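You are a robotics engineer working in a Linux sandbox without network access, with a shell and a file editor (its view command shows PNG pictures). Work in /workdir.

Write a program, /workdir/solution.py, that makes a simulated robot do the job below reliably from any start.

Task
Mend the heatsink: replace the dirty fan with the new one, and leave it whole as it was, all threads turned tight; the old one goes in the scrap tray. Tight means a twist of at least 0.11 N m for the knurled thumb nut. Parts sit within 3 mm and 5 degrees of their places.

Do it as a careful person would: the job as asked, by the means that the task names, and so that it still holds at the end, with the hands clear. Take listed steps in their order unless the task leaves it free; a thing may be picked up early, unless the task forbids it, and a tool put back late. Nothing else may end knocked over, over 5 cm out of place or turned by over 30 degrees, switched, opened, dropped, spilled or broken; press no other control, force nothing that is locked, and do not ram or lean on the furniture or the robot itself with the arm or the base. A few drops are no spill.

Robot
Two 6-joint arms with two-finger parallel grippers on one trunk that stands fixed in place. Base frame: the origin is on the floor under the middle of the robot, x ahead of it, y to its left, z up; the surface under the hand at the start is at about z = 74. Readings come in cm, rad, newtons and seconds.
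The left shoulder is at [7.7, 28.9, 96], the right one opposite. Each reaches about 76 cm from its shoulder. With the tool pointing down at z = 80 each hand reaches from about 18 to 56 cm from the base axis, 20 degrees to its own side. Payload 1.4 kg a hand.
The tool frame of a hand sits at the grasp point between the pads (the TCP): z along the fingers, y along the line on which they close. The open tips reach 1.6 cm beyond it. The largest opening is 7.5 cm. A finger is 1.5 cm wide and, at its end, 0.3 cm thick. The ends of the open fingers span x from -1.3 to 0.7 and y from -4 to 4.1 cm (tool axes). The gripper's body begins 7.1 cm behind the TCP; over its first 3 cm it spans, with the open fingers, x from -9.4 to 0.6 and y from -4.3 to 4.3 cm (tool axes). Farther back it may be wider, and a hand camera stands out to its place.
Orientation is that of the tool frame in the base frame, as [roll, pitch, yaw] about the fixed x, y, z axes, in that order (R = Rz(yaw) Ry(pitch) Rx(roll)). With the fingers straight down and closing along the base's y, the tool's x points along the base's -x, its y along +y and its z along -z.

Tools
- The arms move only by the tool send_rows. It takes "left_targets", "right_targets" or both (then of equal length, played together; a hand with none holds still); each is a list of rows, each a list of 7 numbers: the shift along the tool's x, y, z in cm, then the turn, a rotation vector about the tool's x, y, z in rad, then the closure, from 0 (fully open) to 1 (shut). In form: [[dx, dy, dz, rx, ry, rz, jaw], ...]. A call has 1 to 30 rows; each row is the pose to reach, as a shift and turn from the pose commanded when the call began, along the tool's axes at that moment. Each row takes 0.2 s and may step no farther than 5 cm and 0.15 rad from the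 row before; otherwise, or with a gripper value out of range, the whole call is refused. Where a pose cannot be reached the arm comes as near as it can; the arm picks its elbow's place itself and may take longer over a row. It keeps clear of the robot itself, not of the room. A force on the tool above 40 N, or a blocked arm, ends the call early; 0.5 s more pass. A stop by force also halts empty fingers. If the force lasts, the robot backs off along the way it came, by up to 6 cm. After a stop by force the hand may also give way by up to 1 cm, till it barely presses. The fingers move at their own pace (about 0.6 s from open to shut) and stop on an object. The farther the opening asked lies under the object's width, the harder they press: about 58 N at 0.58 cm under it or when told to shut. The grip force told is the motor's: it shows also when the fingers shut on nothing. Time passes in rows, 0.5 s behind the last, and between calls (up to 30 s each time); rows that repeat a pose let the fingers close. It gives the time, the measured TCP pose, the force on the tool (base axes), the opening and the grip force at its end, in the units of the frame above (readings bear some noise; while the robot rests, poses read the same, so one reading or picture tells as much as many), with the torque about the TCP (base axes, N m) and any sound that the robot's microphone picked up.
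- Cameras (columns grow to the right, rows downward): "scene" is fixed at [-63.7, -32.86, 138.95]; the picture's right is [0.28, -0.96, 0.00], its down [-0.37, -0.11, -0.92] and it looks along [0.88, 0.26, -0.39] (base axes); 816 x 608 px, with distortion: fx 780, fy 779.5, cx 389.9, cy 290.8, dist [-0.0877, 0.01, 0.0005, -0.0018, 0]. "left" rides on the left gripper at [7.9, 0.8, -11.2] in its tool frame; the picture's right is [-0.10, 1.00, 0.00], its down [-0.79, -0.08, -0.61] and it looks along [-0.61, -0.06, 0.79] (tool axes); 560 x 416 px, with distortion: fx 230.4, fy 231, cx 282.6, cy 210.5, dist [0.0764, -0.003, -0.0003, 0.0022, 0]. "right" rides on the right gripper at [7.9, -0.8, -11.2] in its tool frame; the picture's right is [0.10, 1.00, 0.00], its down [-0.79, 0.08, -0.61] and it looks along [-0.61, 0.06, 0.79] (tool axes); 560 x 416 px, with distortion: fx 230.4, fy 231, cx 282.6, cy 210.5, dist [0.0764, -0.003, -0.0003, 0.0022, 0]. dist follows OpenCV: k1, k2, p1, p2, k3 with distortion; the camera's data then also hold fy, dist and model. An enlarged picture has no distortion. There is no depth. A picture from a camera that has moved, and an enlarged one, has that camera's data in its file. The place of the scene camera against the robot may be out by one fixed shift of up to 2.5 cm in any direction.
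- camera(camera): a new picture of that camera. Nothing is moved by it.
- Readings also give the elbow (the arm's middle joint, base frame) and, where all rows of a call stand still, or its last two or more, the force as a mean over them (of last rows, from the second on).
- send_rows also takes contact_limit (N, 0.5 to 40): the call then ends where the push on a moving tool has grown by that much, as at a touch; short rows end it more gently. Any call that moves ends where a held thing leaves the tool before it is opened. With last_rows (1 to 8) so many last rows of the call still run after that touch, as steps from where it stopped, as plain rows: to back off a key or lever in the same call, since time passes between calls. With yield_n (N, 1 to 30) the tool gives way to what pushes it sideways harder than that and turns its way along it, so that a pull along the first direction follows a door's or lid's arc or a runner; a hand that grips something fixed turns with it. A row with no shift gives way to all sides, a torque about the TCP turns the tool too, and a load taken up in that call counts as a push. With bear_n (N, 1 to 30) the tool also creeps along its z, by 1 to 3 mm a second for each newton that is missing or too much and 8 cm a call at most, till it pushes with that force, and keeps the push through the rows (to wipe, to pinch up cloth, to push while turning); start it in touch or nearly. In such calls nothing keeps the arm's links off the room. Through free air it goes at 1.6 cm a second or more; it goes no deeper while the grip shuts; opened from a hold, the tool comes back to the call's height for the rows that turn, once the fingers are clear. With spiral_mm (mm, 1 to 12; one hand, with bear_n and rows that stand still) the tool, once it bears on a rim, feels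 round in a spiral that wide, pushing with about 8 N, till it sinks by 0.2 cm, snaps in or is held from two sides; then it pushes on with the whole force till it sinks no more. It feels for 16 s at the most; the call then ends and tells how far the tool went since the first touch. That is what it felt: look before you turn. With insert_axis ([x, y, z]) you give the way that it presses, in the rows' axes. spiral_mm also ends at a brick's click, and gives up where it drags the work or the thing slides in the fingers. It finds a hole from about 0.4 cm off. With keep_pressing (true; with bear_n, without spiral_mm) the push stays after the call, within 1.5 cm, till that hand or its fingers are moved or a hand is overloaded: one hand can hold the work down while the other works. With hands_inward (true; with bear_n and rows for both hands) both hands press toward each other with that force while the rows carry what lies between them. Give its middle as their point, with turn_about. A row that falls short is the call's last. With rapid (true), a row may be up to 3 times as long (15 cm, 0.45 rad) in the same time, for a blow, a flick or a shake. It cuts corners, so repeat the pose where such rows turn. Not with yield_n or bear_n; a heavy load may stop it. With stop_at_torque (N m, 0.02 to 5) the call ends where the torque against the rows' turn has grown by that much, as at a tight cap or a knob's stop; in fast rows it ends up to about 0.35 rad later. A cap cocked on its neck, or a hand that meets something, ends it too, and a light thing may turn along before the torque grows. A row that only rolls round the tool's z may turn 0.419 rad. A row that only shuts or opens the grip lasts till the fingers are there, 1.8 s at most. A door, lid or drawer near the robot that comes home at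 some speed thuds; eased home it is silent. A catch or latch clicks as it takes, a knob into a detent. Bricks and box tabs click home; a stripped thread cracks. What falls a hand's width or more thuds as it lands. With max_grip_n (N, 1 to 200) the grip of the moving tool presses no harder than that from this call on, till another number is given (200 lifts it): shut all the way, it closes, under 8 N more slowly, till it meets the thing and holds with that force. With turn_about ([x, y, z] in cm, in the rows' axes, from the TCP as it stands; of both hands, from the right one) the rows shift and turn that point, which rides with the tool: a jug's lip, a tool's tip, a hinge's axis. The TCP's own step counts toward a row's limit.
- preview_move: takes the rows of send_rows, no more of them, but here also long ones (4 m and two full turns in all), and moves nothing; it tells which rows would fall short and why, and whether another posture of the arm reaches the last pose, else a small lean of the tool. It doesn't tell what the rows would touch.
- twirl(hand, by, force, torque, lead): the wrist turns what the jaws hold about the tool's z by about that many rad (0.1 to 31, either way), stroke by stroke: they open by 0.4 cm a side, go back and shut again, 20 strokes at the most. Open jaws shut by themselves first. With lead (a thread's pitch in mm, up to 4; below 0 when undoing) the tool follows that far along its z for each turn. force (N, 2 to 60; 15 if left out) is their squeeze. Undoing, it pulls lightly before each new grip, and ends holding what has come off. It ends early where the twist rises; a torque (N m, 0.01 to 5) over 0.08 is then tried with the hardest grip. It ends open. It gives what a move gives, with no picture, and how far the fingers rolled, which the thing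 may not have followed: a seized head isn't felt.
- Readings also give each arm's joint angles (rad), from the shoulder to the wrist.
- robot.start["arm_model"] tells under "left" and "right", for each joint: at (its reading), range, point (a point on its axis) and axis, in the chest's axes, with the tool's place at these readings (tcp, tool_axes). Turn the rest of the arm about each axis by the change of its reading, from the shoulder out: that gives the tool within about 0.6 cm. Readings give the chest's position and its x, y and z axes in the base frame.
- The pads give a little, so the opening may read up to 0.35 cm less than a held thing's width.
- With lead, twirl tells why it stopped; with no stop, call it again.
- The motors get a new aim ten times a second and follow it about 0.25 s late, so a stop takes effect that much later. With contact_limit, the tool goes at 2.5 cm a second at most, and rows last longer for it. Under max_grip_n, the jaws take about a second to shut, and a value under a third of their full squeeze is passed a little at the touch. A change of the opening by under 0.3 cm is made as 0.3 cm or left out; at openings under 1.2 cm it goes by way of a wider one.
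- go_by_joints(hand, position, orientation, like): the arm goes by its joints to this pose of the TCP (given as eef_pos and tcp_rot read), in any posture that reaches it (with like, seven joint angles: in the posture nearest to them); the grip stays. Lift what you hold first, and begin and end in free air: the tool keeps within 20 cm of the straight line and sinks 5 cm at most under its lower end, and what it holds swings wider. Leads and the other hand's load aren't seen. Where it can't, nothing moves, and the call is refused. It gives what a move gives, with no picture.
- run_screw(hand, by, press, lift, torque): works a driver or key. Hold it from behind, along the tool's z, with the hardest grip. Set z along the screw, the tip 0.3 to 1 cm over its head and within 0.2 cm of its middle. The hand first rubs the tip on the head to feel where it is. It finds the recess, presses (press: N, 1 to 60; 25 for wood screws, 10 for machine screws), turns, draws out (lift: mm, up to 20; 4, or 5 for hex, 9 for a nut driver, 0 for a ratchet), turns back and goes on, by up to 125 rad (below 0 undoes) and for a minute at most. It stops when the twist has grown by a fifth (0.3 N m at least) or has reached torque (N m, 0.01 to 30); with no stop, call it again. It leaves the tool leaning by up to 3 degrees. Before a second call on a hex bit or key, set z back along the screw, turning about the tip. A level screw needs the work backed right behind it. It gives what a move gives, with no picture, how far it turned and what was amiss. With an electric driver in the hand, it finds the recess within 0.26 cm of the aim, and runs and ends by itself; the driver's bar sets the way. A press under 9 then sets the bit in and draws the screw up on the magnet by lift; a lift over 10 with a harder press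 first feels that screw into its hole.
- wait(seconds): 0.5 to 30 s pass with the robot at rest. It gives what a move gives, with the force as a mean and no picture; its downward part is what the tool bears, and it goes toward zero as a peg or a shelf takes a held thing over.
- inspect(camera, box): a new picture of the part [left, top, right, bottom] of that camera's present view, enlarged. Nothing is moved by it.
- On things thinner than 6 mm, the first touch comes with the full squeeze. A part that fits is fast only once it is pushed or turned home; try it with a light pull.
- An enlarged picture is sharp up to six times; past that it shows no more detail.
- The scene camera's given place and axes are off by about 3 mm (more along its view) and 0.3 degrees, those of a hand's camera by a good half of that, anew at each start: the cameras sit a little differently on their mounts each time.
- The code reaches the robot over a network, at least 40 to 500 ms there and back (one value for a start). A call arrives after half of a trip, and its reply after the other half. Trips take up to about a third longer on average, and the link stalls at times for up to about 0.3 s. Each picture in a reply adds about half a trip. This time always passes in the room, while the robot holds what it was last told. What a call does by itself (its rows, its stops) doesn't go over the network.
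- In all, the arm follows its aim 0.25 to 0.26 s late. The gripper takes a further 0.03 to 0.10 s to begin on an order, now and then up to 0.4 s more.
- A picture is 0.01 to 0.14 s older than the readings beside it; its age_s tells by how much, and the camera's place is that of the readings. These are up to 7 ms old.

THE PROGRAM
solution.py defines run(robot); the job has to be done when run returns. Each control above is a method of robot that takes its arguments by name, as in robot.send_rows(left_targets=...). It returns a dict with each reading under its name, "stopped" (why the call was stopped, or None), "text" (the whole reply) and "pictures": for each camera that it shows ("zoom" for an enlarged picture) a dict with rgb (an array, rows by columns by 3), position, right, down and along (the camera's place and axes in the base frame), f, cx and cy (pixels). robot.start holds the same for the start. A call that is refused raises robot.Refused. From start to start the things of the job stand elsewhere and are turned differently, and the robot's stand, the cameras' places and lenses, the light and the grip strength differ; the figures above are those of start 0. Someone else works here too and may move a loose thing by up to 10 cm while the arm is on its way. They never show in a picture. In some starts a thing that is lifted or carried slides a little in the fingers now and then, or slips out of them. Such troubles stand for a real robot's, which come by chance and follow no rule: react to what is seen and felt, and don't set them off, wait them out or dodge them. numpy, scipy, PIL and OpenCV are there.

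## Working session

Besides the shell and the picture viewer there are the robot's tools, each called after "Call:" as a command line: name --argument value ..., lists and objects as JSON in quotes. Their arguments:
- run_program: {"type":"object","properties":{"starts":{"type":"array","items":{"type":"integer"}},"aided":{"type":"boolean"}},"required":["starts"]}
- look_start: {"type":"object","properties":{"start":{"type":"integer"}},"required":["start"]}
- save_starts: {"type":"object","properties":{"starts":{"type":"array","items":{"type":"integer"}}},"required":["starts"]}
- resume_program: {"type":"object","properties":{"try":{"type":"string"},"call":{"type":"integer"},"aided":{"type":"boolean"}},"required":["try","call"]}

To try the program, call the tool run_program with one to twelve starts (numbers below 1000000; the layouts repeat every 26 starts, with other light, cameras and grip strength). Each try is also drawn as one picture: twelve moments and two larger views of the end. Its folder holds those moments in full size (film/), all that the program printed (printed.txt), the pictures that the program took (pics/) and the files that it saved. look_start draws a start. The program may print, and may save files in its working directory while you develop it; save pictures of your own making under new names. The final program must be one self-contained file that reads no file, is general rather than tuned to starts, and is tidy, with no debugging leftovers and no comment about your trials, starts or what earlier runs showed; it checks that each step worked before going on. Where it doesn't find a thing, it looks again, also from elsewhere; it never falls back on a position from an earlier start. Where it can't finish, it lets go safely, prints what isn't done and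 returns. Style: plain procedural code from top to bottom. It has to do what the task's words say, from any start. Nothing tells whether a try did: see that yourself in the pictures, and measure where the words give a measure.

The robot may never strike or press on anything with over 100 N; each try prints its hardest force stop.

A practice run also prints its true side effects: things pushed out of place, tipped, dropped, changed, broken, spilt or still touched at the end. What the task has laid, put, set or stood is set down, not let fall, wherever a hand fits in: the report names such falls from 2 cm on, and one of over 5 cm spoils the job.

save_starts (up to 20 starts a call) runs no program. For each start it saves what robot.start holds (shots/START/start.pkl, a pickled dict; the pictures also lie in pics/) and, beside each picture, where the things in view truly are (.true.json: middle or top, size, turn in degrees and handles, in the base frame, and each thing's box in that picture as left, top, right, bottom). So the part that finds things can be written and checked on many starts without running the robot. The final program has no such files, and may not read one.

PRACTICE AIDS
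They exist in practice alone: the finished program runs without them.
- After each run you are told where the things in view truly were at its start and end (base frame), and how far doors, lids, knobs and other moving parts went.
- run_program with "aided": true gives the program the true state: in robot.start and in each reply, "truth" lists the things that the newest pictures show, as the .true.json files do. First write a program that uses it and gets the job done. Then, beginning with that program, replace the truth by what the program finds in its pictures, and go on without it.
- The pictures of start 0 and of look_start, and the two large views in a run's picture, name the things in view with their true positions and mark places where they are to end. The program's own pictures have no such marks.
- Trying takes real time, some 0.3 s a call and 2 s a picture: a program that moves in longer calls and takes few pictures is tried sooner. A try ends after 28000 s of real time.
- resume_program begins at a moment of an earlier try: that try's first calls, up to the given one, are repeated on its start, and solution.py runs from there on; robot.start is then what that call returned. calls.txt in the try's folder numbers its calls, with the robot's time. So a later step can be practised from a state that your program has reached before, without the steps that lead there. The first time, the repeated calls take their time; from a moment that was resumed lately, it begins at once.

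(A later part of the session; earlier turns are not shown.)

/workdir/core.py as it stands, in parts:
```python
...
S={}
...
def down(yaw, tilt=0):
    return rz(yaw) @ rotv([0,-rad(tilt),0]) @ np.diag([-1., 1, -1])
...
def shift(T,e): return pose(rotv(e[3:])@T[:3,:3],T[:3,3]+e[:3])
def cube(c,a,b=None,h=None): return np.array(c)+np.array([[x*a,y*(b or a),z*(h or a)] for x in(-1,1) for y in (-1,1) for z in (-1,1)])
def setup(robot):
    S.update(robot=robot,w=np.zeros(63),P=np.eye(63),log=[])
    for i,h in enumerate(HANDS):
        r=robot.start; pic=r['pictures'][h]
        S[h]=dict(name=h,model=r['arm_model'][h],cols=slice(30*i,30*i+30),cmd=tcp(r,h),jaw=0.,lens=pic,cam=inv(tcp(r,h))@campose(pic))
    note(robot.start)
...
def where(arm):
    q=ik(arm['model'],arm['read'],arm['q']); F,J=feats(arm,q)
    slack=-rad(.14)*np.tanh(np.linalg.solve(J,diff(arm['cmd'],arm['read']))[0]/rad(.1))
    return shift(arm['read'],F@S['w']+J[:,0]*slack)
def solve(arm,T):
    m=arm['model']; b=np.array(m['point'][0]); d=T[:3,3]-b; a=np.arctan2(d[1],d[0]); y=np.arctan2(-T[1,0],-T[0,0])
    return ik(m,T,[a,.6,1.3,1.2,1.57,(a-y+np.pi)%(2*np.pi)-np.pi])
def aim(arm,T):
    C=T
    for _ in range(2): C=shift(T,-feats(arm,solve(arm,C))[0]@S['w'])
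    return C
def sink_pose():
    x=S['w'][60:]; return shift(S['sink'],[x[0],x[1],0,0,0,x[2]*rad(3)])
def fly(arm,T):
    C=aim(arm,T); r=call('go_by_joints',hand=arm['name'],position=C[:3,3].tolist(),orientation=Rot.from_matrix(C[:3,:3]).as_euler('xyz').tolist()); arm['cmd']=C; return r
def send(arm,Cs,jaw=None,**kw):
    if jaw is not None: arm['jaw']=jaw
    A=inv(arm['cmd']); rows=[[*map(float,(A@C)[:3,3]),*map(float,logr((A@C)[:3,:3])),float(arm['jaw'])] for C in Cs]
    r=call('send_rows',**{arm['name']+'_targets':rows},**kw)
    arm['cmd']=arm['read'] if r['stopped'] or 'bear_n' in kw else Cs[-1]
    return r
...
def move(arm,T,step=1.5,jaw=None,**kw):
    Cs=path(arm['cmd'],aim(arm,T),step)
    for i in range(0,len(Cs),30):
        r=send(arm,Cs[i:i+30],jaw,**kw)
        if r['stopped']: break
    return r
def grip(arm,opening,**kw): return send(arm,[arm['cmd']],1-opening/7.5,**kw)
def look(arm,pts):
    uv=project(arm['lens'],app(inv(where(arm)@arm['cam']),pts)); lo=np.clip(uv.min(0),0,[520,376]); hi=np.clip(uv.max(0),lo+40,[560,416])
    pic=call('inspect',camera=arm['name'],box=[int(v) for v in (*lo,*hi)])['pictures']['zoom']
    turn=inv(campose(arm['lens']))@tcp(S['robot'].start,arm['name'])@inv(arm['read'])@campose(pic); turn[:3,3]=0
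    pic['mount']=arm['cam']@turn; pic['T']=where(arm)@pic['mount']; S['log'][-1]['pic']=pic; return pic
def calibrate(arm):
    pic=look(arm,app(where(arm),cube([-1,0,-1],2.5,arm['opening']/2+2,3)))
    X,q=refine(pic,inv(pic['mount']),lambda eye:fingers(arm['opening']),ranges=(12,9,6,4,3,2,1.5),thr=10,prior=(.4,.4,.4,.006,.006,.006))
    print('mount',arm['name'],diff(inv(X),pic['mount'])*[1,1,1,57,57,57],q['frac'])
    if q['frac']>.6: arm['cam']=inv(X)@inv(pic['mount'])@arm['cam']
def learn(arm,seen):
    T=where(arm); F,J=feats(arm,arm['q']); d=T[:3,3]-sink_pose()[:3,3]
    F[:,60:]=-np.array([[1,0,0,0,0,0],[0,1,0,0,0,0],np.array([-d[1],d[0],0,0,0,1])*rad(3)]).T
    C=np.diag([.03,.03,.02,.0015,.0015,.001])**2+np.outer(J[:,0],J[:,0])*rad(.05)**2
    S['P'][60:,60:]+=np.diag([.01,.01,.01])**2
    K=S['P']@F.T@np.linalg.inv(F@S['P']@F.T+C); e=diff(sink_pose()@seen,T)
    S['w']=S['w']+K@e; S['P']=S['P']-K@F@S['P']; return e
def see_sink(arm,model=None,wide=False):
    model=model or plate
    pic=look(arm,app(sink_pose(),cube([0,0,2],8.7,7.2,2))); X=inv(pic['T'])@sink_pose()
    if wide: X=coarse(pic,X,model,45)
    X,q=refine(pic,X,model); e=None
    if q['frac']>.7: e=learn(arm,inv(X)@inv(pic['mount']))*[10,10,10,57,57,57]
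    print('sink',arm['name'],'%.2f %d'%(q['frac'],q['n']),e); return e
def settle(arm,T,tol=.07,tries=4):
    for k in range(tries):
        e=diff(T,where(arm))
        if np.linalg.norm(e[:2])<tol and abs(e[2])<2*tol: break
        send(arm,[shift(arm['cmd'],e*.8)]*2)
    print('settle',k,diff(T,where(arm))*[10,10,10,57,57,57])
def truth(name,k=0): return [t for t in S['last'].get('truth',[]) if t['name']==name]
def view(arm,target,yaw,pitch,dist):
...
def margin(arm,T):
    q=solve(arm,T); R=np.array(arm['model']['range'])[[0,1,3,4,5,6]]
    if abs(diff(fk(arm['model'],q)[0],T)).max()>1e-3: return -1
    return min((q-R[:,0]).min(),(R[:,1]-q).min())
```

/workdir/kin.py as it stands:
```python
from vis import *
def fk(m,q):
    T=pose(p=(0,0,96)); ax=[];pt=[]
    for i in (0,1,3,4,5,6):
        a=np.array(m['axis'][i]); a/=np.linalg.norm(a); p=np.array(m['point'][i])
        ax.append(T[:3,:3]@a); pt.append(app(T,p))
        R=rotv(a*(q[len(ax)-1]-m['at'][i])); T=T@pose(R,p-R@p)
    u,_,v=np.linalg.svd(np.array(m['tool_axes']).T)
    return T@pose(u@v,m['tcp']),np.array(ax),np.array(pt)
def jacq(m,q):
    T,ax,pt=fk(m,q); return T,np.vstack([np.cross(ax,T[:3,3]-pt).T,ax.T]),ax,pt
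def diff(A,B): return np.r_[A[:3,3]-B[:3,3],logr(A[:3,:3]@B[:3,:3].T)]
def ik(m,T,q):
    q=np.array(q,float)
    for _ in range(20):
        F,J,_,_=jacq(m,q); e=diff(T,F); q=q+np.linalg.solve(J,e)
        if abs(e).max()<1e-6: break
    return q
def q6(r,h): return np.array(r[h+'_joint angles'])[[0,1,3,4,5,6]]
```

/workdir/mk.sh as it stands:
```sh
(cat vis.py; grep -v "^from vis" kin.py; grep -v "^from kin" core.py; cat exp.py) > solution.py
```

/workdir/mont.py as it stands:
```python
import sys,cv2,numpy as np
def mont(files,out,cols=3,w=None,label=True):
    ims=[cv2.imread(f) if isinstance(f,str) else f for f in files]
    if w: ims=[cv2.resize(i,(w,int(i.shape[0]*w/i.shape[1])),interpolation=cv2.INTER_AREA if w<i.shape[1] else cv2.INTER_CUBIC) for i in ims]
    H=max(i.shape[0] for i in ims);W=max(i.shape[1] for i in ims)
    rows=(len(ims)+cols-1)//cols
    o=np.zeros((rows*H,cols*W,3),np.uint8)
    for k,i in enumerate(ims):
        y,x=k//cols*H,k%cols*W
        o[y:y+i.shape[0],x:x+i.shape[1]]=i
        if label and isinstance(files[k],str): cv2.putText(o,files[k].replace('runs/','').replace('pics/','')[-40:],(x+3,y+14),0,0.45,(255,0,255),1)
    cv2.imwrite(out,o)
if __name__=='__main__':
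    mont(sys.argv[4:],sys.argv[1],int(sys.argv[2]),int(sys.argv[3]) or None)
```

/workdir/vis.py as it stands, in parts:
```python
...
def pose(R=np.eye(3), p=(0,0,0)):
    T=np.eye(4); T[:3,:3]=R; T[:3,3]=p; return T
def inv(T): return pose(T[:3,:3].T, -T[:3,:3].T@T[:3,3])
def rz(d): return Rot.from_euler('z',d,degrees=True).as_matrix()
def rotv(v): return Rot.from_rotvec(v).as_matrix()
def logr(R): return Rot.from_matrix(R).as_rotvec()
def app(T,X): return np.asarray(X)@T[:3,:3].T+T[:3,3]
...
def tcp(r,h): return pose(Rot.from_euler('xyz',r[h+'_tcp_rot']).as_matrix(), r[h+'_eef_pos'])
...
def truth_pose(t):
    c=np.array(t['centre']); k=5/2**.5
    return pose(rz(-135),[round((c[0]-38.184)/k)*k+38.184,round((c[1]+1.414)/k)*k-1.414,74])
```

View /workdir/m1.png

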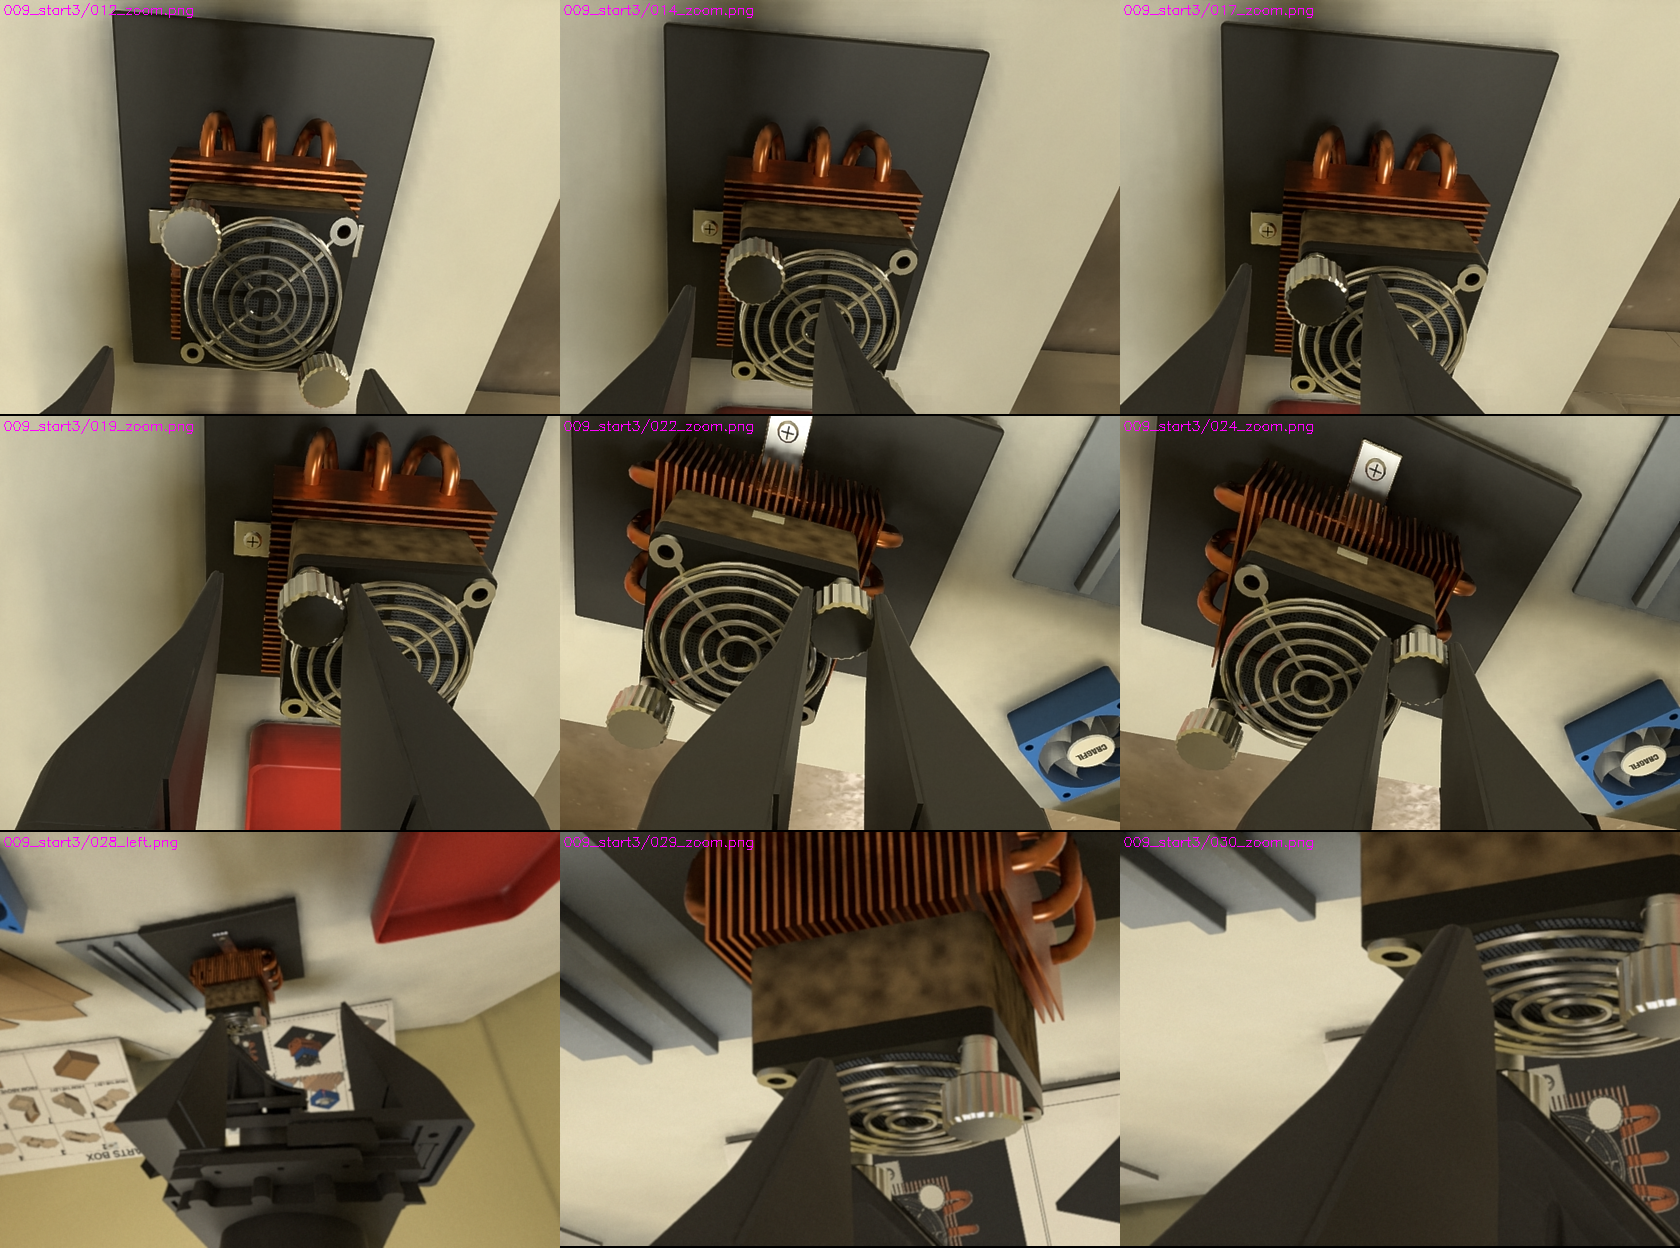

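```bash
cd /workdir; python3 - <<'E'
s=open('vis.py').read()
s=s.replace("def rz(d): return Rot.from_euler('z',d,degrees=True).as_matrix()","def rz(d): return rotv([0,0,np.radians(d)])")
s=s.replace("def rotv(v): return Rot.from_rotvec(v).as_matrix()","def rotv(v): return cv2.Rodrigues(np.array(v,float))[0]")
open('vis.py','w').write(s)
s=open('kin.py').read()
s=s.replace("q=q+np.linalg.solve(J,e)","d=np.linalg.solve(J.T@J+1e-9*np.eye(6),J.T@e); q=q+d*min(1,.4/(abs(d).max()+1e-9))")
open('kin.py','w').write(s)
s=open('core.py').read()
s+='''
def hold(point,yaw,tilt,at=(-.15,0,1.05)):
    R=down(yaw,tilt); return pose(R,np.array(point)-R@at)
def bearing(arm,p):
    d=np.array(p)[:2]-arm['model']['point'][0][:2]; return np.degrees(np.arctan2(d[1],d[0]))
'''
open('core.py','w').write(s)
E
cat > exp.py <<'E'
def run(robot):
    try: main(robot)
    finally: pickle.dump(dict(start=robot.start,log=S['log']),open('log.pkl','wb'))
def tr(name): return [(t['centre'],t['yaw'],t['tilt']) for t in truth(name)]
def main(robot):
    setup(robot); L,R=S['left'],S['right']
    S['sink']=H=truth_pose(truth('copper heatsink')[0]); h=H[:3,3]
    fly(L,pose(down(0),[28,30,100]))
    fly(R,pose(down(45),h+[0,0,19])); calibrate(R); see_sink(R,wide=True)
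    for yaw,z in ((110,17),(30,15),(-50,16)):
        move(R,pose(down(yaw,12),h+[0,0,z])); see_sink(R)
    nut=lambda z=0:app(sink_pose(),[2.5,2.5,10.6+z]); b=bearing(R,nut()); y0,y1=b-100,b+100
    print([round(margin(R,hold(nut(),y,12)),2) for y in np.linspace(y0,y1,9)])
    off=np.zeros(6)
    def arc(a,b,z,n=28): return [shift(aim(R,hold(nut(z),y,12)),off) for y in np.linspace(a,b,n+1)[1:]]
    move(R,hold(nut(3),y0,12),jaw=1-3.4/7.5); see_sink(R); move(R,hold(nut(),y0,12),.5)
    z=0
    for k in range(20):
        see_sink(R); settle(R,hold(nut(z),y0,12),tol=.1); look(R,cube(nut(),2))
        r=grip(R,0,max_grip_n=15); e0=diff(where(R),hold(nut(z),y0,12))
        r=send(R,arc(y0,y1,z)); e1=diff(where(R),hold(nut(z),y1,12)); see_sink(R); look(R,cube(nut(),2))
        print('STROKE',k,r['clock'],r['stopped'],R['opening'],r['right_finger_force'],e0[:3]*10,e1[:3]*10,S['w'][60:]*[10,10,3],tr('knurled thumb nut'))
        t=min(truth('knurled thumb nut'),key=lambda t:t['centre'][1]); z=max(0,t['centre'][2]-84.2)
        if t['tilt']>3: break
        grip(R,3.4); send(R,arc(y1,y0,z))
E
sh mk.sh
```

```text
(no output)
```

Call:
run_program --starts '[3]' --aided true

```text
start 3: the program crashed; ended at 73 s after 40 calls; force stops 0; side effects: cool sink was pushed out of place; cool nut is still touched; picture: runs/010_start3/film.png
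truly, at the start (base frame, cm): new fan middle [22.9, -13.7, 75.2], turned 98.0 degrees; dust filter middle [41.7, -4.9, 82.6], turned -135.0 degrees; wire guard middle [41.7, -4.9, 83.4], turned -135.0 degrees; knurled thumb nut middle [41.7, -1.4, 84.1], turned -135.0 degrees; knurled thumb nut middle [41.7, -8.5, 84.1], turned -135.0 degrees; dirty fan middle [41.7, -4.9, 81.0], turned -135.0 degrees; cool scrap top [53.4, 9.6, 74.4], turned -135.0 degrees; ribbed parts rest middle [37.1, -23.0, 74.6], turned -135.0 degrees; copper heatsink middle [41.7, -4.9, 78.9], turned -135.0 degrees; brown parts box lid flap middle [24.0, -27.6, 74.1], turned to 0.0 degrees (shut 90.0, open 0.0); scrap tray middle [53.4, 9.6, 75.7], turned -135.0 degrees; brown parts box lid middle [17.5, -34.1, 74.1], turned to 0.0 degrees (shut 90.0, open 0.0); brown parts box left lid wing middle [10.2, -26.4, 74.1], turned to 0.0 degrees (shut 90.0, open 0.0); brown parts box right lid wing middle [25.3, -41.4, 74.1], turned to 0.0 degrees (shut 90.0, open 0.0); leaflet middle [69.7, -30.3, 87.3], turned -130.0 degrees
truly, at the end (base frame, cm): new fan middle [22.9, -13.7, 75.2], turned 98.0 degrees; dust filter middle [47.8, -4.6, 82.6], turned -100.0 degrees; wire guard middle [47.8, -4.6, 83.4], turned -99.0 degrees; knurled thumb nut middle [45.7, -1.7, 84.1], turned -100.0 degrees; knurled thumb nut middle [49.8, -7.5, 84.2], turned -9.0 degrees; dirty fan middle [47.8, -4.6, 81.0], turned -100.0 degrees; cool scrap top [53.7, 11.5, 74.4], turned -131.0 degrees; copper heatsink middle [47.8, -4.6, 78.9], turned -100.0 degrees; ribbed parts rest middle [37.1, -23.0, 74.6], turned -135.0 degrees; scrap tray middle [53.7, 11.5, 75.7], turned -131.0 degrees; leaflet middle [69.7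, -30.3, 87.3], turned -130.0 degrees; brown parts box lid flap middle [24.0, -27.6, 74.1], turned to 0.0 degrees (shut 90.0, open 0.0); brown parts box lid middle [17.5, -34.1, 74.1], turned to 0.0 degrees (shut 90.0, open 0.0); brown parts box right lid wing middle [25.3, -41.4, 74.1], turned to 0.0 degrees (shut 90.0, open 0.0); brown parts box left lid wing middle [10.2, -26.4, 74.1], turned to 0.0 degrees (shut 90.0, open 0.0)
truly, parts that move: brown parts box lid flap turns from 90 (shut) to 0 (open) degrees: 0 at the start, 0 to 0 on the way, 0 at the end; brown parts box lid turns from 90 (shut) to 0 (open) degrees: 0 at the start, 0 to 0 on the way, 0 at the end; brown parts box left lid wing turns from 90 (shut) to 0 (open) degrees: 0 at the start, 0 to 0 on the way, 0 at the end; brown parts box right lid wing turns from 90 (shut) to 0 (open) degrees: 0 at the start, 0 to 0 on the way, 0 at the end
mount right [ 0.03 -0.11  0.    0.2   0.08 -0.02] 0.9856115107913669
sink right 1.00 157 [ 3.96 -7.04 -0.03  0.29  1.6  -2.24]
sink right 1.00 104 [-2.51  2.2  -0.15 -1.22  0.33  0.22]
sink right 1.00 74 [-1.15  1.49  0.25 -0.16 -0.08  0.09]
sink right 1.00 134 [ 1.77  1.43  0.54  0.02  0.67 -0.25]
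[np.float64(0.32), np.float64(0.55), np.float64(0.64), np.float64(0.71), np.float64(0.73), np.float64(0.71), np.float64(0.64), np.float64(0.55), np.float64(0.32)]
sink right 1.00 87 [ 3.06 -0.75 -0.22  0.25  0.05 -0.1 ]
sink right 1.00 68 [ 0.34  1.37  0.52  0.08 -0.03  0.09]
settle 2 [-0.49  0.31  0.11 -0.08 -0.03 -0.16]
sink right 0.77 112 [-2.86 -3.11 -1.7   1.33 -1.24 -0.29]
STROKE 0 33.1 None 1.71 15.4 [-0.17 -1.1  -0.38] [-0.97  2.15 -0.12] [-0.18 -1.6   1.9 ] [([41.7, -1.4, 84.1], -135.0, 0), ([41.7, -8.5, 84.2], 62.0, 0)]
sink right 1.00 67 [ 1.94  0.17 -0.02 -0.03 -0.06 -0.04]
settle 1 [-0.03 -0.25  0.02  0.06 -0.04 -0.2 ]
sink right 0.74 109 [-2.73  0.91 -1.16  0.43 -0.67  0.14]
STROKE 1 53.8 None 1.71 15.4 [-0.19 -0.31 -0.31] [-0.41 -1.89 -0.11] [-2.17  0.97  3.2 ] [([41.7, -1.4, 84.1], -135.0, 0), ([41.7, -8.5, 84.2], -100.0, 0)]
sink right 1.00 119 [-2.85 -1.04  1.16 -0.49  0.25  0.27]
settle 3 [-51.05   1.05   2.74   0.2   11.28   2.6 ]
Traceback (most recent call last):
  File "solution.py", line 230, in run
    try: main(robot)
         ~~~~^^^^^^^
  File "solution.py", line 249, in main
    r=send(R,arc(y0,y1,z)); e1=diff(where(R),hold(nut(z),y1,12)); see_sink(R); look(R,cube(nut(),2))
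  File "solution.py", line 173, in send
    r=call('send_rows',**{arm['name']+'_targets':rows},**kw)
  File "solution.py", line 147, in call
    r=note(getattr(S['robot'],name)(**kw)); S['log'].append(dict(name=name,kw=kw,r=r,cmd={h:S[h]['cmd'] for h in HANDS})); return r
           ~~~~~~~~~~~~~~~~~~~~~~~~^^^^^^
Refused: row 1 steps farther than a row can; nothing moved
```

```bash
cd /workdir; cat > lg.py <<'E'
from core import *
import sys
L=pickle.load(open(f'runs/{sys.argv[1]}/log.pkl','rb')); h=sys.argv[2]; a,b=int(sys.argv[3]),int(sys.argv[4])
for i,e in list(enumerate(L['log']))[a:b]:
    r=e['r']
    if h+'_tcp_rot' in r:
        nxt=L['log'][min(i+1,len(L['log'])-1)]['cmd'][h]
        print(i+1,e['name'][:4],len(e['kw'].get(h+'_targets',[])),r['clock'],np.array(r[h+'_eef_pos']),diff(nxt,tcp(r,h))*[10,10,10,57,57,57],q6(r,h),np.array(r[h+'_wrist_force']),np.array(r[h+'_torque']),r[h+'_opening'],r['stopped'] or '')
E
python3 lg.py 010_start3 right 12 50;  python3 mont.py m1.png 4 420 $(ls runs/010_start3/pics/*.png | tail -12)
```

```text
13 send 7 20.4 [41.45 -7.52 85.87] [ 0.48  0.37 -1.88 -0.31  0.37  0.17] [0.55 0.62 1.48 1.06 1.78 1.75] [ 0.9 -0.6  0.3] [-0.01  0.04 -0.03] 3.39 
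15 send 2 22.3 [41.39 -7.6  85.58] [ 1.04  1.18 -0.68 -0.26  0.15  0.02] [0.55 0.62 1.48 1.06 1.78 1.74] [-0.8 -0.7  0.1] [-0.01  0.   -0.01] 3.39 
16 send 2 23.7 [41.46 -7.5  85.64] [ 0.54  1.15 -0.73 -0.33  0.15 -0.15] [0.55 0.63 1.47 1.06 1.78 1.74] [-1.  -0.4 -0.7] [-0.01 -0.02 -0.01] 3.39 
18 send 1 26.5 [41.39 -7.58 85.61] [ 1.24  1.95 -0.43 -0.12 -0.07  0.14] [0.55 0.63 1.47 1.07 1.78 1.75] [-1.1 -2.3  0.5] [ 0.   -0.02 -0.01] 1.71 
19 send 28 33.1 [41.84 -7.98 85.67] [ 0.46 -1.48  0.03 -0.64  0.57  0.19] [ 0.57  0.6   1.51  1.01  1.37 -1.72] [-6.  -3.8 -0.4] [ 0.08  0.04 -0.02] 1.71 
22 send 1 35.5 [41.81 -8.14 85.72] [ 0.76  0.12 -0.47 -0.45  0.36  0.02] [ 0.57  0.6   1.51  1.02  1.37 -1.73] [-1.6 -0.4  0.8] [ 0.06  0.01 -0.05] 3.39 
23 send 28 42.2 [41.41 -7.42 85.79] [ 0.79 -0.61 -1.06 -0.19  0.56 -0.4 ] [0.55 0.62 1.48 1.05 1.79 1.74] [ 0.8  1.1 -0.4] [ 0.13 -0.03  0.1 ] 3.39 
25 send 2 44.2 [41.47 -7.55 85.68] [ 0.7  -0.52 -0.78 -0.07  0.39 -0.49] [0.55 0.63 1.47 1.07 1.79 1.75] [-1.7 -2.1  0.1] [-0.01 -0.02  0.04] 3.39 
27 send 1 47.2 [41.44 -7.6  85.65] [ 1.   -0.02 -0.48 -0.01  0.23 -0.11] [0.55 0.63 1.47 1.07 1.78 1.75] [-0.8 -0.3  0.5] [ 0.02 -0.1   0.05] 1.71 
28 send 28 53.8 [41.96 -8.09 85.7 ] [ 0.86  1.05  0.08 -0.48  0.02  0.26] [ 0.57  0.62  1.47  1.05  1.37 -1.73] [ 0.4 -0.8  0.8] [ 0.04  0.01 -0.02] 1.71 
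31 send 1 56.3 [42.   -8.08 85.69] [ 0.46  0.95  0.18 -0.4   0.09  0.09] [ 0.57  0.62  1.47  1.05  1.37 -1.73] [-0.4  0.1  0.1] [-0.01  0.02 -0.02] 3.39 
32 send 28 62.9 [38.25 -7.65 85.48] [32.    1.68  2.23  0.52 -6.77 -1.99] [0.56 0.63 1.49 1.16 1.73 1.74] [-5.2  0.5  0.8] [ 0.11 -0.02 -0.04] 3.36 
34 send 2 64.9 [38.38 -7.7  85.48] [ 57.24   2.5    3.6    0.92 -12.07  -3.12] [0.56 0.63 1.48 1.16 1.74 1.74] [-8.1  0.5  3.5] [ 0.05 -0.08 -0.04] 3.33 
35 send 2 66.2 [38.55 -7.83 85.44] [ 81.05   4.51   5.38   1.72 -17.07  -4.5 ] [0.56 0.63 1.48 1.15 1.74 1.74] [-11.2   0.    4.3] [ 0.03 -0.1  -0.1 ] 3.29 
36 send 2 67.5 [39.83 -9.09 85.26] [ 92.41  18.9    8.89   5.01 -19.74  -4.82] [0.55 0.63 1.48 1.14 1.81 1.74] [-13.8  -2.9   6.6] [ 0.   -0.02 -0.07] 3.29 
37 send 2 68.9 [46.73 -7.57 85.47] [37.4  15.75 10.03  4.22 -7.5  -2.34] [0.53 0.65 1.46 0.89 1.89 1.78] [-9.1 -4.3  0.7] [-0.07  0.09  0.  ] 3.36 
39 send 1 72.2 [48.34 -7.09 85.79] [21.3  10.95  6.83  2.59 -4.41 -0.99] [0.52 0.66 1.44 0.84 1.89 1.8 ] [-3.6 -1.   0.7] [-0.07  0.11 -0.02] 0.0 
```

View /workdir/m1.png

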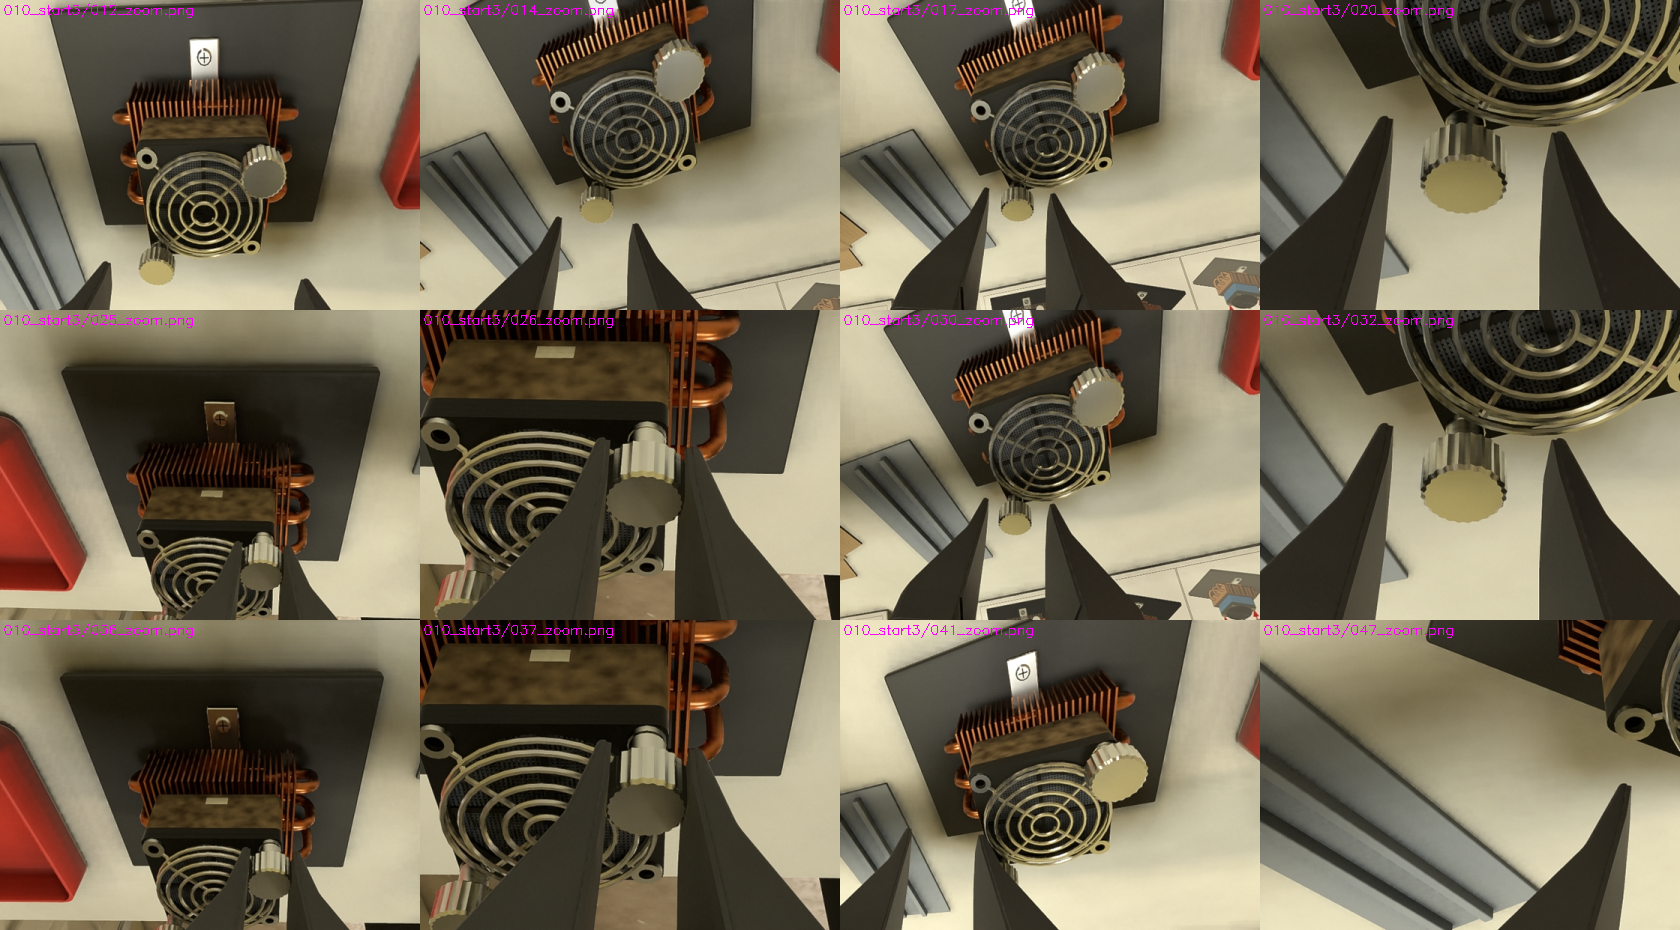

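```bash
cd /workdir; python3 - <<'E'
s=open('core.py').read()
s=s.replace("        if np.linalg.norm(e[:2])<tol and","        assert np.linalg.norm(e[:3])<1.2\n        if np.linalg.norm(e[:2])<tol and")
s=s.replace("    print('settle',k,diff(T,where(arm))*[10,10,10,57,57,57])\n","")
s=s.replace("    print('sink',arm['name'],'%.2f %d'%(q['frac'],q['n']),e); return e","    return e")
s=s.replace("q['frac']>.7: e=learn","q['frac']>.8: e=learn")
open('core.py','w').write(s)
E
cat > exp.py <<'E'
def run(robot):
    try: main(robot)
    finally: pickle.dump(dict(start=robot.start,log=S['log']),open('log.pkl','wb'))
def tr(name): return [(t['centre'],t['yaw'],t['tilt']) for t in truth(name)]
def main(robot):
    setup(robot); L,R=S['left'],S['right']
    S['sink']=H=truth_pose(truth('copper heatsink')[0]); h=H[:3,3]
    fly(L,pose(down(0),[28,30,100]))
    fly(R,pose(down(45),h+[0,0,19])); calibrate(R); see_sink(R,wide=True)
    for yaw,z in ((110,17),(30,15),(-50,16)):
        move(R,pose(down(yaw,12),h+[0,0,z])); see_sink(R)
    nut=lambda z=0:app(sink_pose(),[2.5,2.5,10.8+z]); b=bearing(R,nut()); y0,y1=b-100,b+100
    def arc(a,b,z,n=24): return [aim(R,hold(nut(z),y,12)) for y in np.linspace(a,b,n+1)[1:]]
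    move(R,hold(nut(3),y0,12),jaw=1-3.6/7.5); see_sink(R)
    z=0
    for k in range(24):
        move(R,hold(nut(z),y0,12),.4); see_sink(R); settle(R,hold(nut(z),y0,12),tol=.15); look(R,cube(nut(),1.5))
        t0=min(tr('knurled thumb nut'),key=lambda t:t[0][1])
        if t0[2]>3: break
        r=grip(R,0,max_grip_n=15); e0=diff(where(R),hold(nut(z),y0,12))
        r=send(R,arc(y0,y1,z,28)); e1=diff(where(R),hold(nut(z),y1,12)); look(R,cube(nut(),1.5))
        t=min(tr('knurled thumb nut'),key=lambda t:t[0][1]); z=max(0,t[0][2]-84.2)
        print(k,r['stopped'],r['right_torque'][2],e0[:3]*10,e1[:3]*10,t0,t)
        grip(R,3.6); send(R,[aim(R,hold(nut(z+u),y1,12)) for u in (.7,1.4)]+arc(y1,y0,z+1.4,28))
    print(tr('knurled thumb nut'))
E
sh mk.sh
```

```text
(no output)
```

Call:
run_program --starts '[3]' --aided true

```text
start 3: the program ran to its end; ended at 413 s after 176 calls; force stops 0; side effects: none; picture: runs/011_start3/film.png
truly, at the start (base frame, cm): new fan middle [22.9, -13.7, 75.2], turned 98.0 degrees; dust filter middle [41.7, -4.9, 82.6], turned -135.0 degrees; wire guard middle [41.7, -4.9, 83.4], turned -135.0 degrees; knurled thumb nut middle [41.7, -1.4, 84.1], turned -135.0 degrees; knurled thumb nut middle [41.7, -8.5, 84.1], turned -135.0 degrees; dirty fan middle [41.7, -4.9, 81.0], turned -135.0 degrees; cool scrap top [53.4, 9.6, 74.4], turned -135.0 degrees; ribbed parts rest middle [37.1, -23.0, 74.6], turned -135.0 degrees; copper heatsink middle [41.7, -4.9, 78.9], turned -135.0 degrees; brown parts box lid flap middle [24.0, -27.6, 74.1], turned to 0.0 degrees (shut 90.0, open 0.0); scrap tray middle [53.4, 9.6, 75.7], turned -135.0 degrees; brown parts box lid middle [17.5, -34.1, 74.1], turned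 to 0.0 degrees (shut 90.0, open 0.0); brown parts box left lid wing middle [10.2, -26.4, 74.1], turned to 0.0 degrees (shut 90.0, open 0.0); brown parts box right lid wing middle [25.3, -41.4, 74.1], turned to 0.0 degrees (shut 90.0, open 0.0); leaflet middle [69.7, -30.3, 87.3], turned -130.0 degrees
truly, at the end (base frame, cm): new fan middle [22.9, -13.7, 75.2], turned 98.0 degrees; dust filter middle [41.7, -5.0, 82.6], turned -135.0 degrees; wire guard middle [41.7, -5.0, 83.4], turned -135.0 degrees; knurled thumb nut middle [41.7, -1.4, 84.1], turned -135.0 degrees; knurled thumb nut middle [43.0, -10.4, 76.0], turned 34.0 degrees; dirty fan middle [41.7, -5.0, 81.0], turned -135.0 degrees; cool scrap top [53.4, 9.6, 74.4], turned -135.0 degrees; copper heatsink middle [41.7, -5.0, 78.9], turned -135.0 degrees; ribbed parts rest middle [37.1, -23.0, 74.6], turned -135.0 degrees; scrap tray middle [53.4, 9.6, 75.7], turned -135.0 degrees; brown parts box lid flap middle [24.0, -27.6, 74.1], turned to 0.0 degrees (shut 90.0, open 0.0); leaflet middle [69.7, -30.3, 87.3], turned -130.0 degrees; brown parts box lid middle [17.5, -34.1, 74.1], turned to 0.0 degrees (shut 90.0, open 0.0); brown parts box left lid wing middle [10.2, -26.4, 74.1], turned to 0.0 degrees (shut 90.0, open 0.0); brown parts box right lid wing middle [25.3, -41.4, 74.1], turned to 0.0 degrees (shut 90.0, open 0.0)
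truly, parts that move: brown parts box lid flap turns from 90 (shut) to 0 (open) degrees: 0 at the start, 0 to 0 on the way, 0 at the end; brown parts box lid turns from 90 (shut) to 0 (open) degrees: 0 at the start, 0 to 0 on the way, 0 at the end; brown parts box left lid wing turns from 90 (shut) to 0 (open) degrees: 0 at the start, 0 to 0 on the way, 0 at the end; brown parts box right lid wing turns from 90 (shut) to 0 (open) degrees: 0 at the start, 0 to 0 on the way, 0 at the end
mount right [ 0.02 -0.14 -0.    0.1   0.02  0.09] 0.9856115107913669
0 None -0.09 [-1.01 -0.46 -1.17] [ 0.36 -0.19 -0.64] ([41.7, -8.5, 84.1], -135.0, 0) ([41.7, -8.5, 84.2], 52.0, 0)
1 None -0.11 [-0.82 -0.48 -2.08] [-1.61  2.07 -1.97] ([41.7, -8.5, 84.2], 52.0, 0) ([41.7, -8.5, 84.2], -108.0, 0)
2 None -0.04 [-1.73  1.18 -0.17] [-0.15  0.16 -0.11] ([41.7, -8.5, 84.2], -108.0, 0) ([41.7, -8.5, 84.3], 91.0, 0)
3 None 0.0 [-0.42 -1.15 -2.29] [-0.78  2.28 -1.83] ([41.7, -8.5, 84.3], 91.0, 0) ([41.7, -8.5, 84.3], -73.0, 0)
4 None -0.1 [ 0.47 -2.34 -1.95] [ 0.94 -0.19 -1.8 ] ([41.7, -8.5, 84.3], -73.0, 0) ([41.7, -8.5, 84.3], 127.0, 0)
5 None -0.06 [-0.59 -0.18 -0.52] [ 1.25 -0.03  0.11] ([41.7, -8.5, 84.3], 127.0, 0) ([41.7, -8.5, 84.4], -33.0, 0)
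6 None -0.05 [-0.35  0.05  0.51] [0.77 1.08 0.92] ([41.7, -8.5, 84.4], -33.0, 0) ([41.7, -8.5, 84.4], 165.0, 0)
7 None -0.08 [ 0.05 -0.99 -1.47] [-0.9   1.85 -1.2 ] ([41.7, -8.5, 84.4], 165.0, 0) ([41.7, -8.5, 84.5], 3.0, 0)
8 None -0.08 [-0.22 -0.67  0.75] [ 1.33 -1.68  1.31] ([41.7, -8.5, 84.5], 3.0, 0) ([41.7, -8.5, 84.5], -157.0, 0)
9 None -0.02 [-0.75  0.5  -1.53] [ 0.38  0.09 -1.51] ([41.7, -8.5, 84.5], -157.0, 0) ([41.7, -8.5, 84.5], 42.0, 0)
10 None -0.03 [ 0.73 -2.31 -2.01] [-0.29  0.04 -0.04] ([41.7, -8.5, 84.5], 42.0, 0) ([41.7, -8.5, 84.7], -120.0, 0)
11 None -0.04 [-0.57 -1.27 -1.31] [-1.17  0.19  0.94] ([41.7, -8.5, 84.6], -120.0, 0) ([41.6, -8.6, 84.8], 78.0, 0)
12 None -0.02 [-0.36 -1.52 -2.7 ] [ 0.22 -1.25  0.36] ([41.7, -8.5, 84.6], 78.0, 0) ([41.7, -8.6, 84.9], -81.0, 1)
13 None -0.05 [-0.17 -0.43 -2.39] [0.26 1.42 0.14] ([41.7, -8.5, 84.6], -78.0, 0) ([41.7, -8.5, 84.7], 123.0, 2)
14 None -0.02 [-0.86  0.02 -0.27] [ 1.26 -1.37  0.46] ([41.7, -8.5, 84.6], 122.0, 0) ([41.7, -8.5, 84.7], -38.0, 1)
15 None -0.05 [-0.37 -0.6  -2.53] [0.02 1.83 0.45] ([41.7, -8.5, 84.6], -37.0, 0) ([41.6, -8.4, 84.8], 161.0, 1)
16 None -0.05 [ 0.62 -2.67 -3.55] [ 0.52 -0.91 -0.29] ([41.7, -8.5, 84.6], 163.0, 0) ([41.8, -8.8, 84.9], 1.0, 1)
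[([41.7, -1.4, 84.1], -135.0, 0), ([43.0, -10.4, 76.0], 34.0, 90)]
```

```bash
cd /workdir; python3 mont.py m1.png 3 560 $(ls runs/011_start3/pics/*.png | tail -9 | sed -n '1,2p;4p;5p;8,9p')
```

```text
(no output)
```

View /workdir/m1.png

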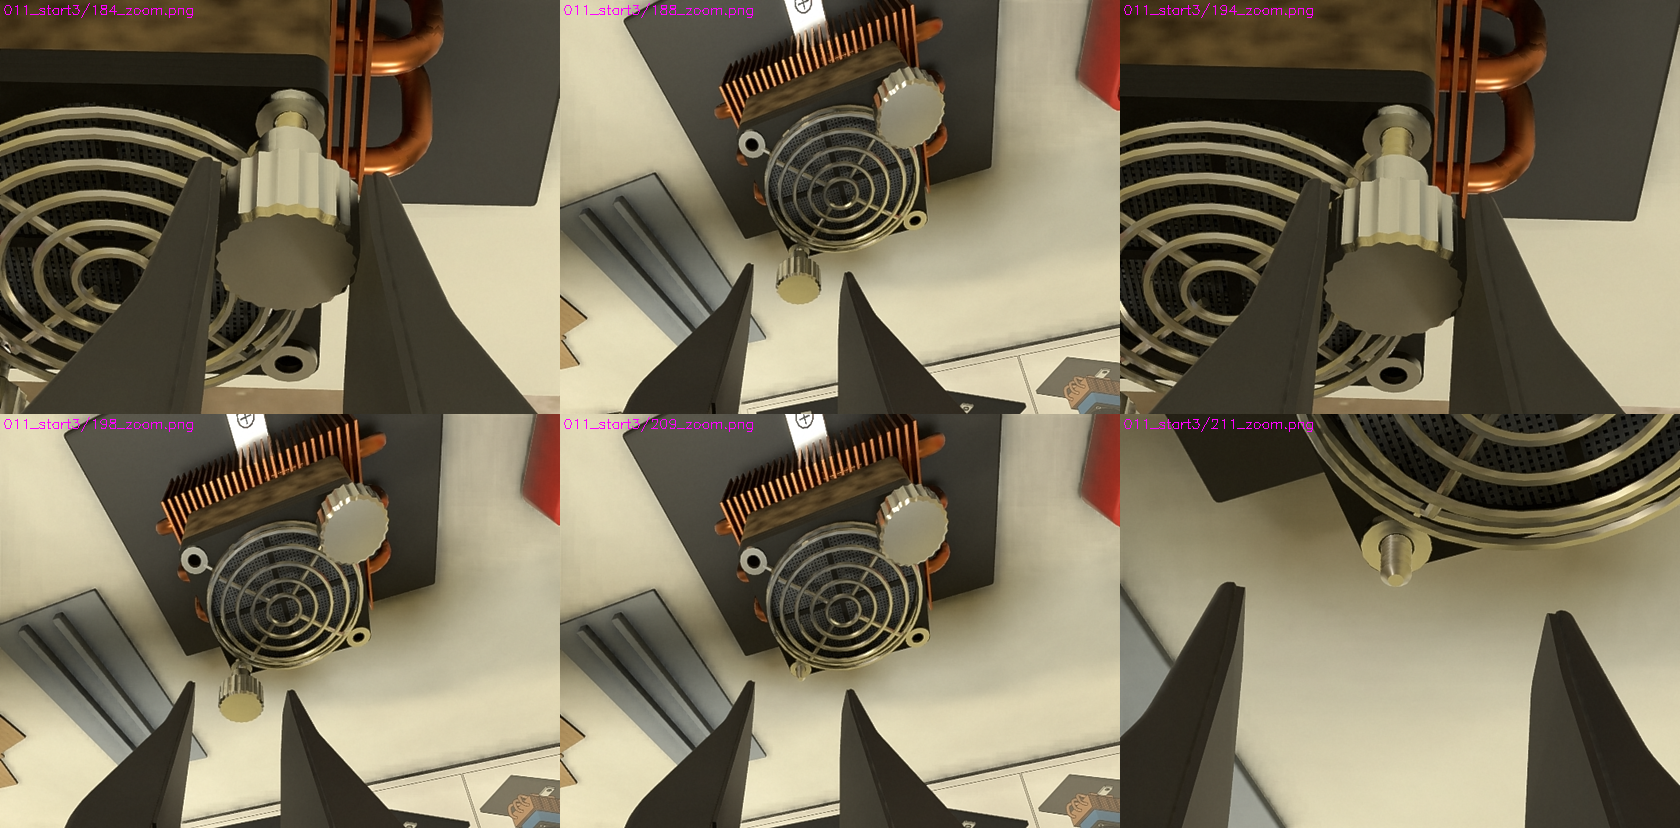

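```bash
cd /workdir; python3 - <<'E'
import pickle,cv2
from mont import mont
ims=[]
for s in range(0,30):
    d=pickle.load(open(f'shots/{s}/start.pkl','rb')); ims.append(d['pictures']['right']['rgb'][:,:,::-1].copy()); cv2.putText(ims[-1],str(s),(5,30),0,1,(255,0,255),2)
mont(ims,'m1.png',6,310)
E
```

```text
(no output)
```

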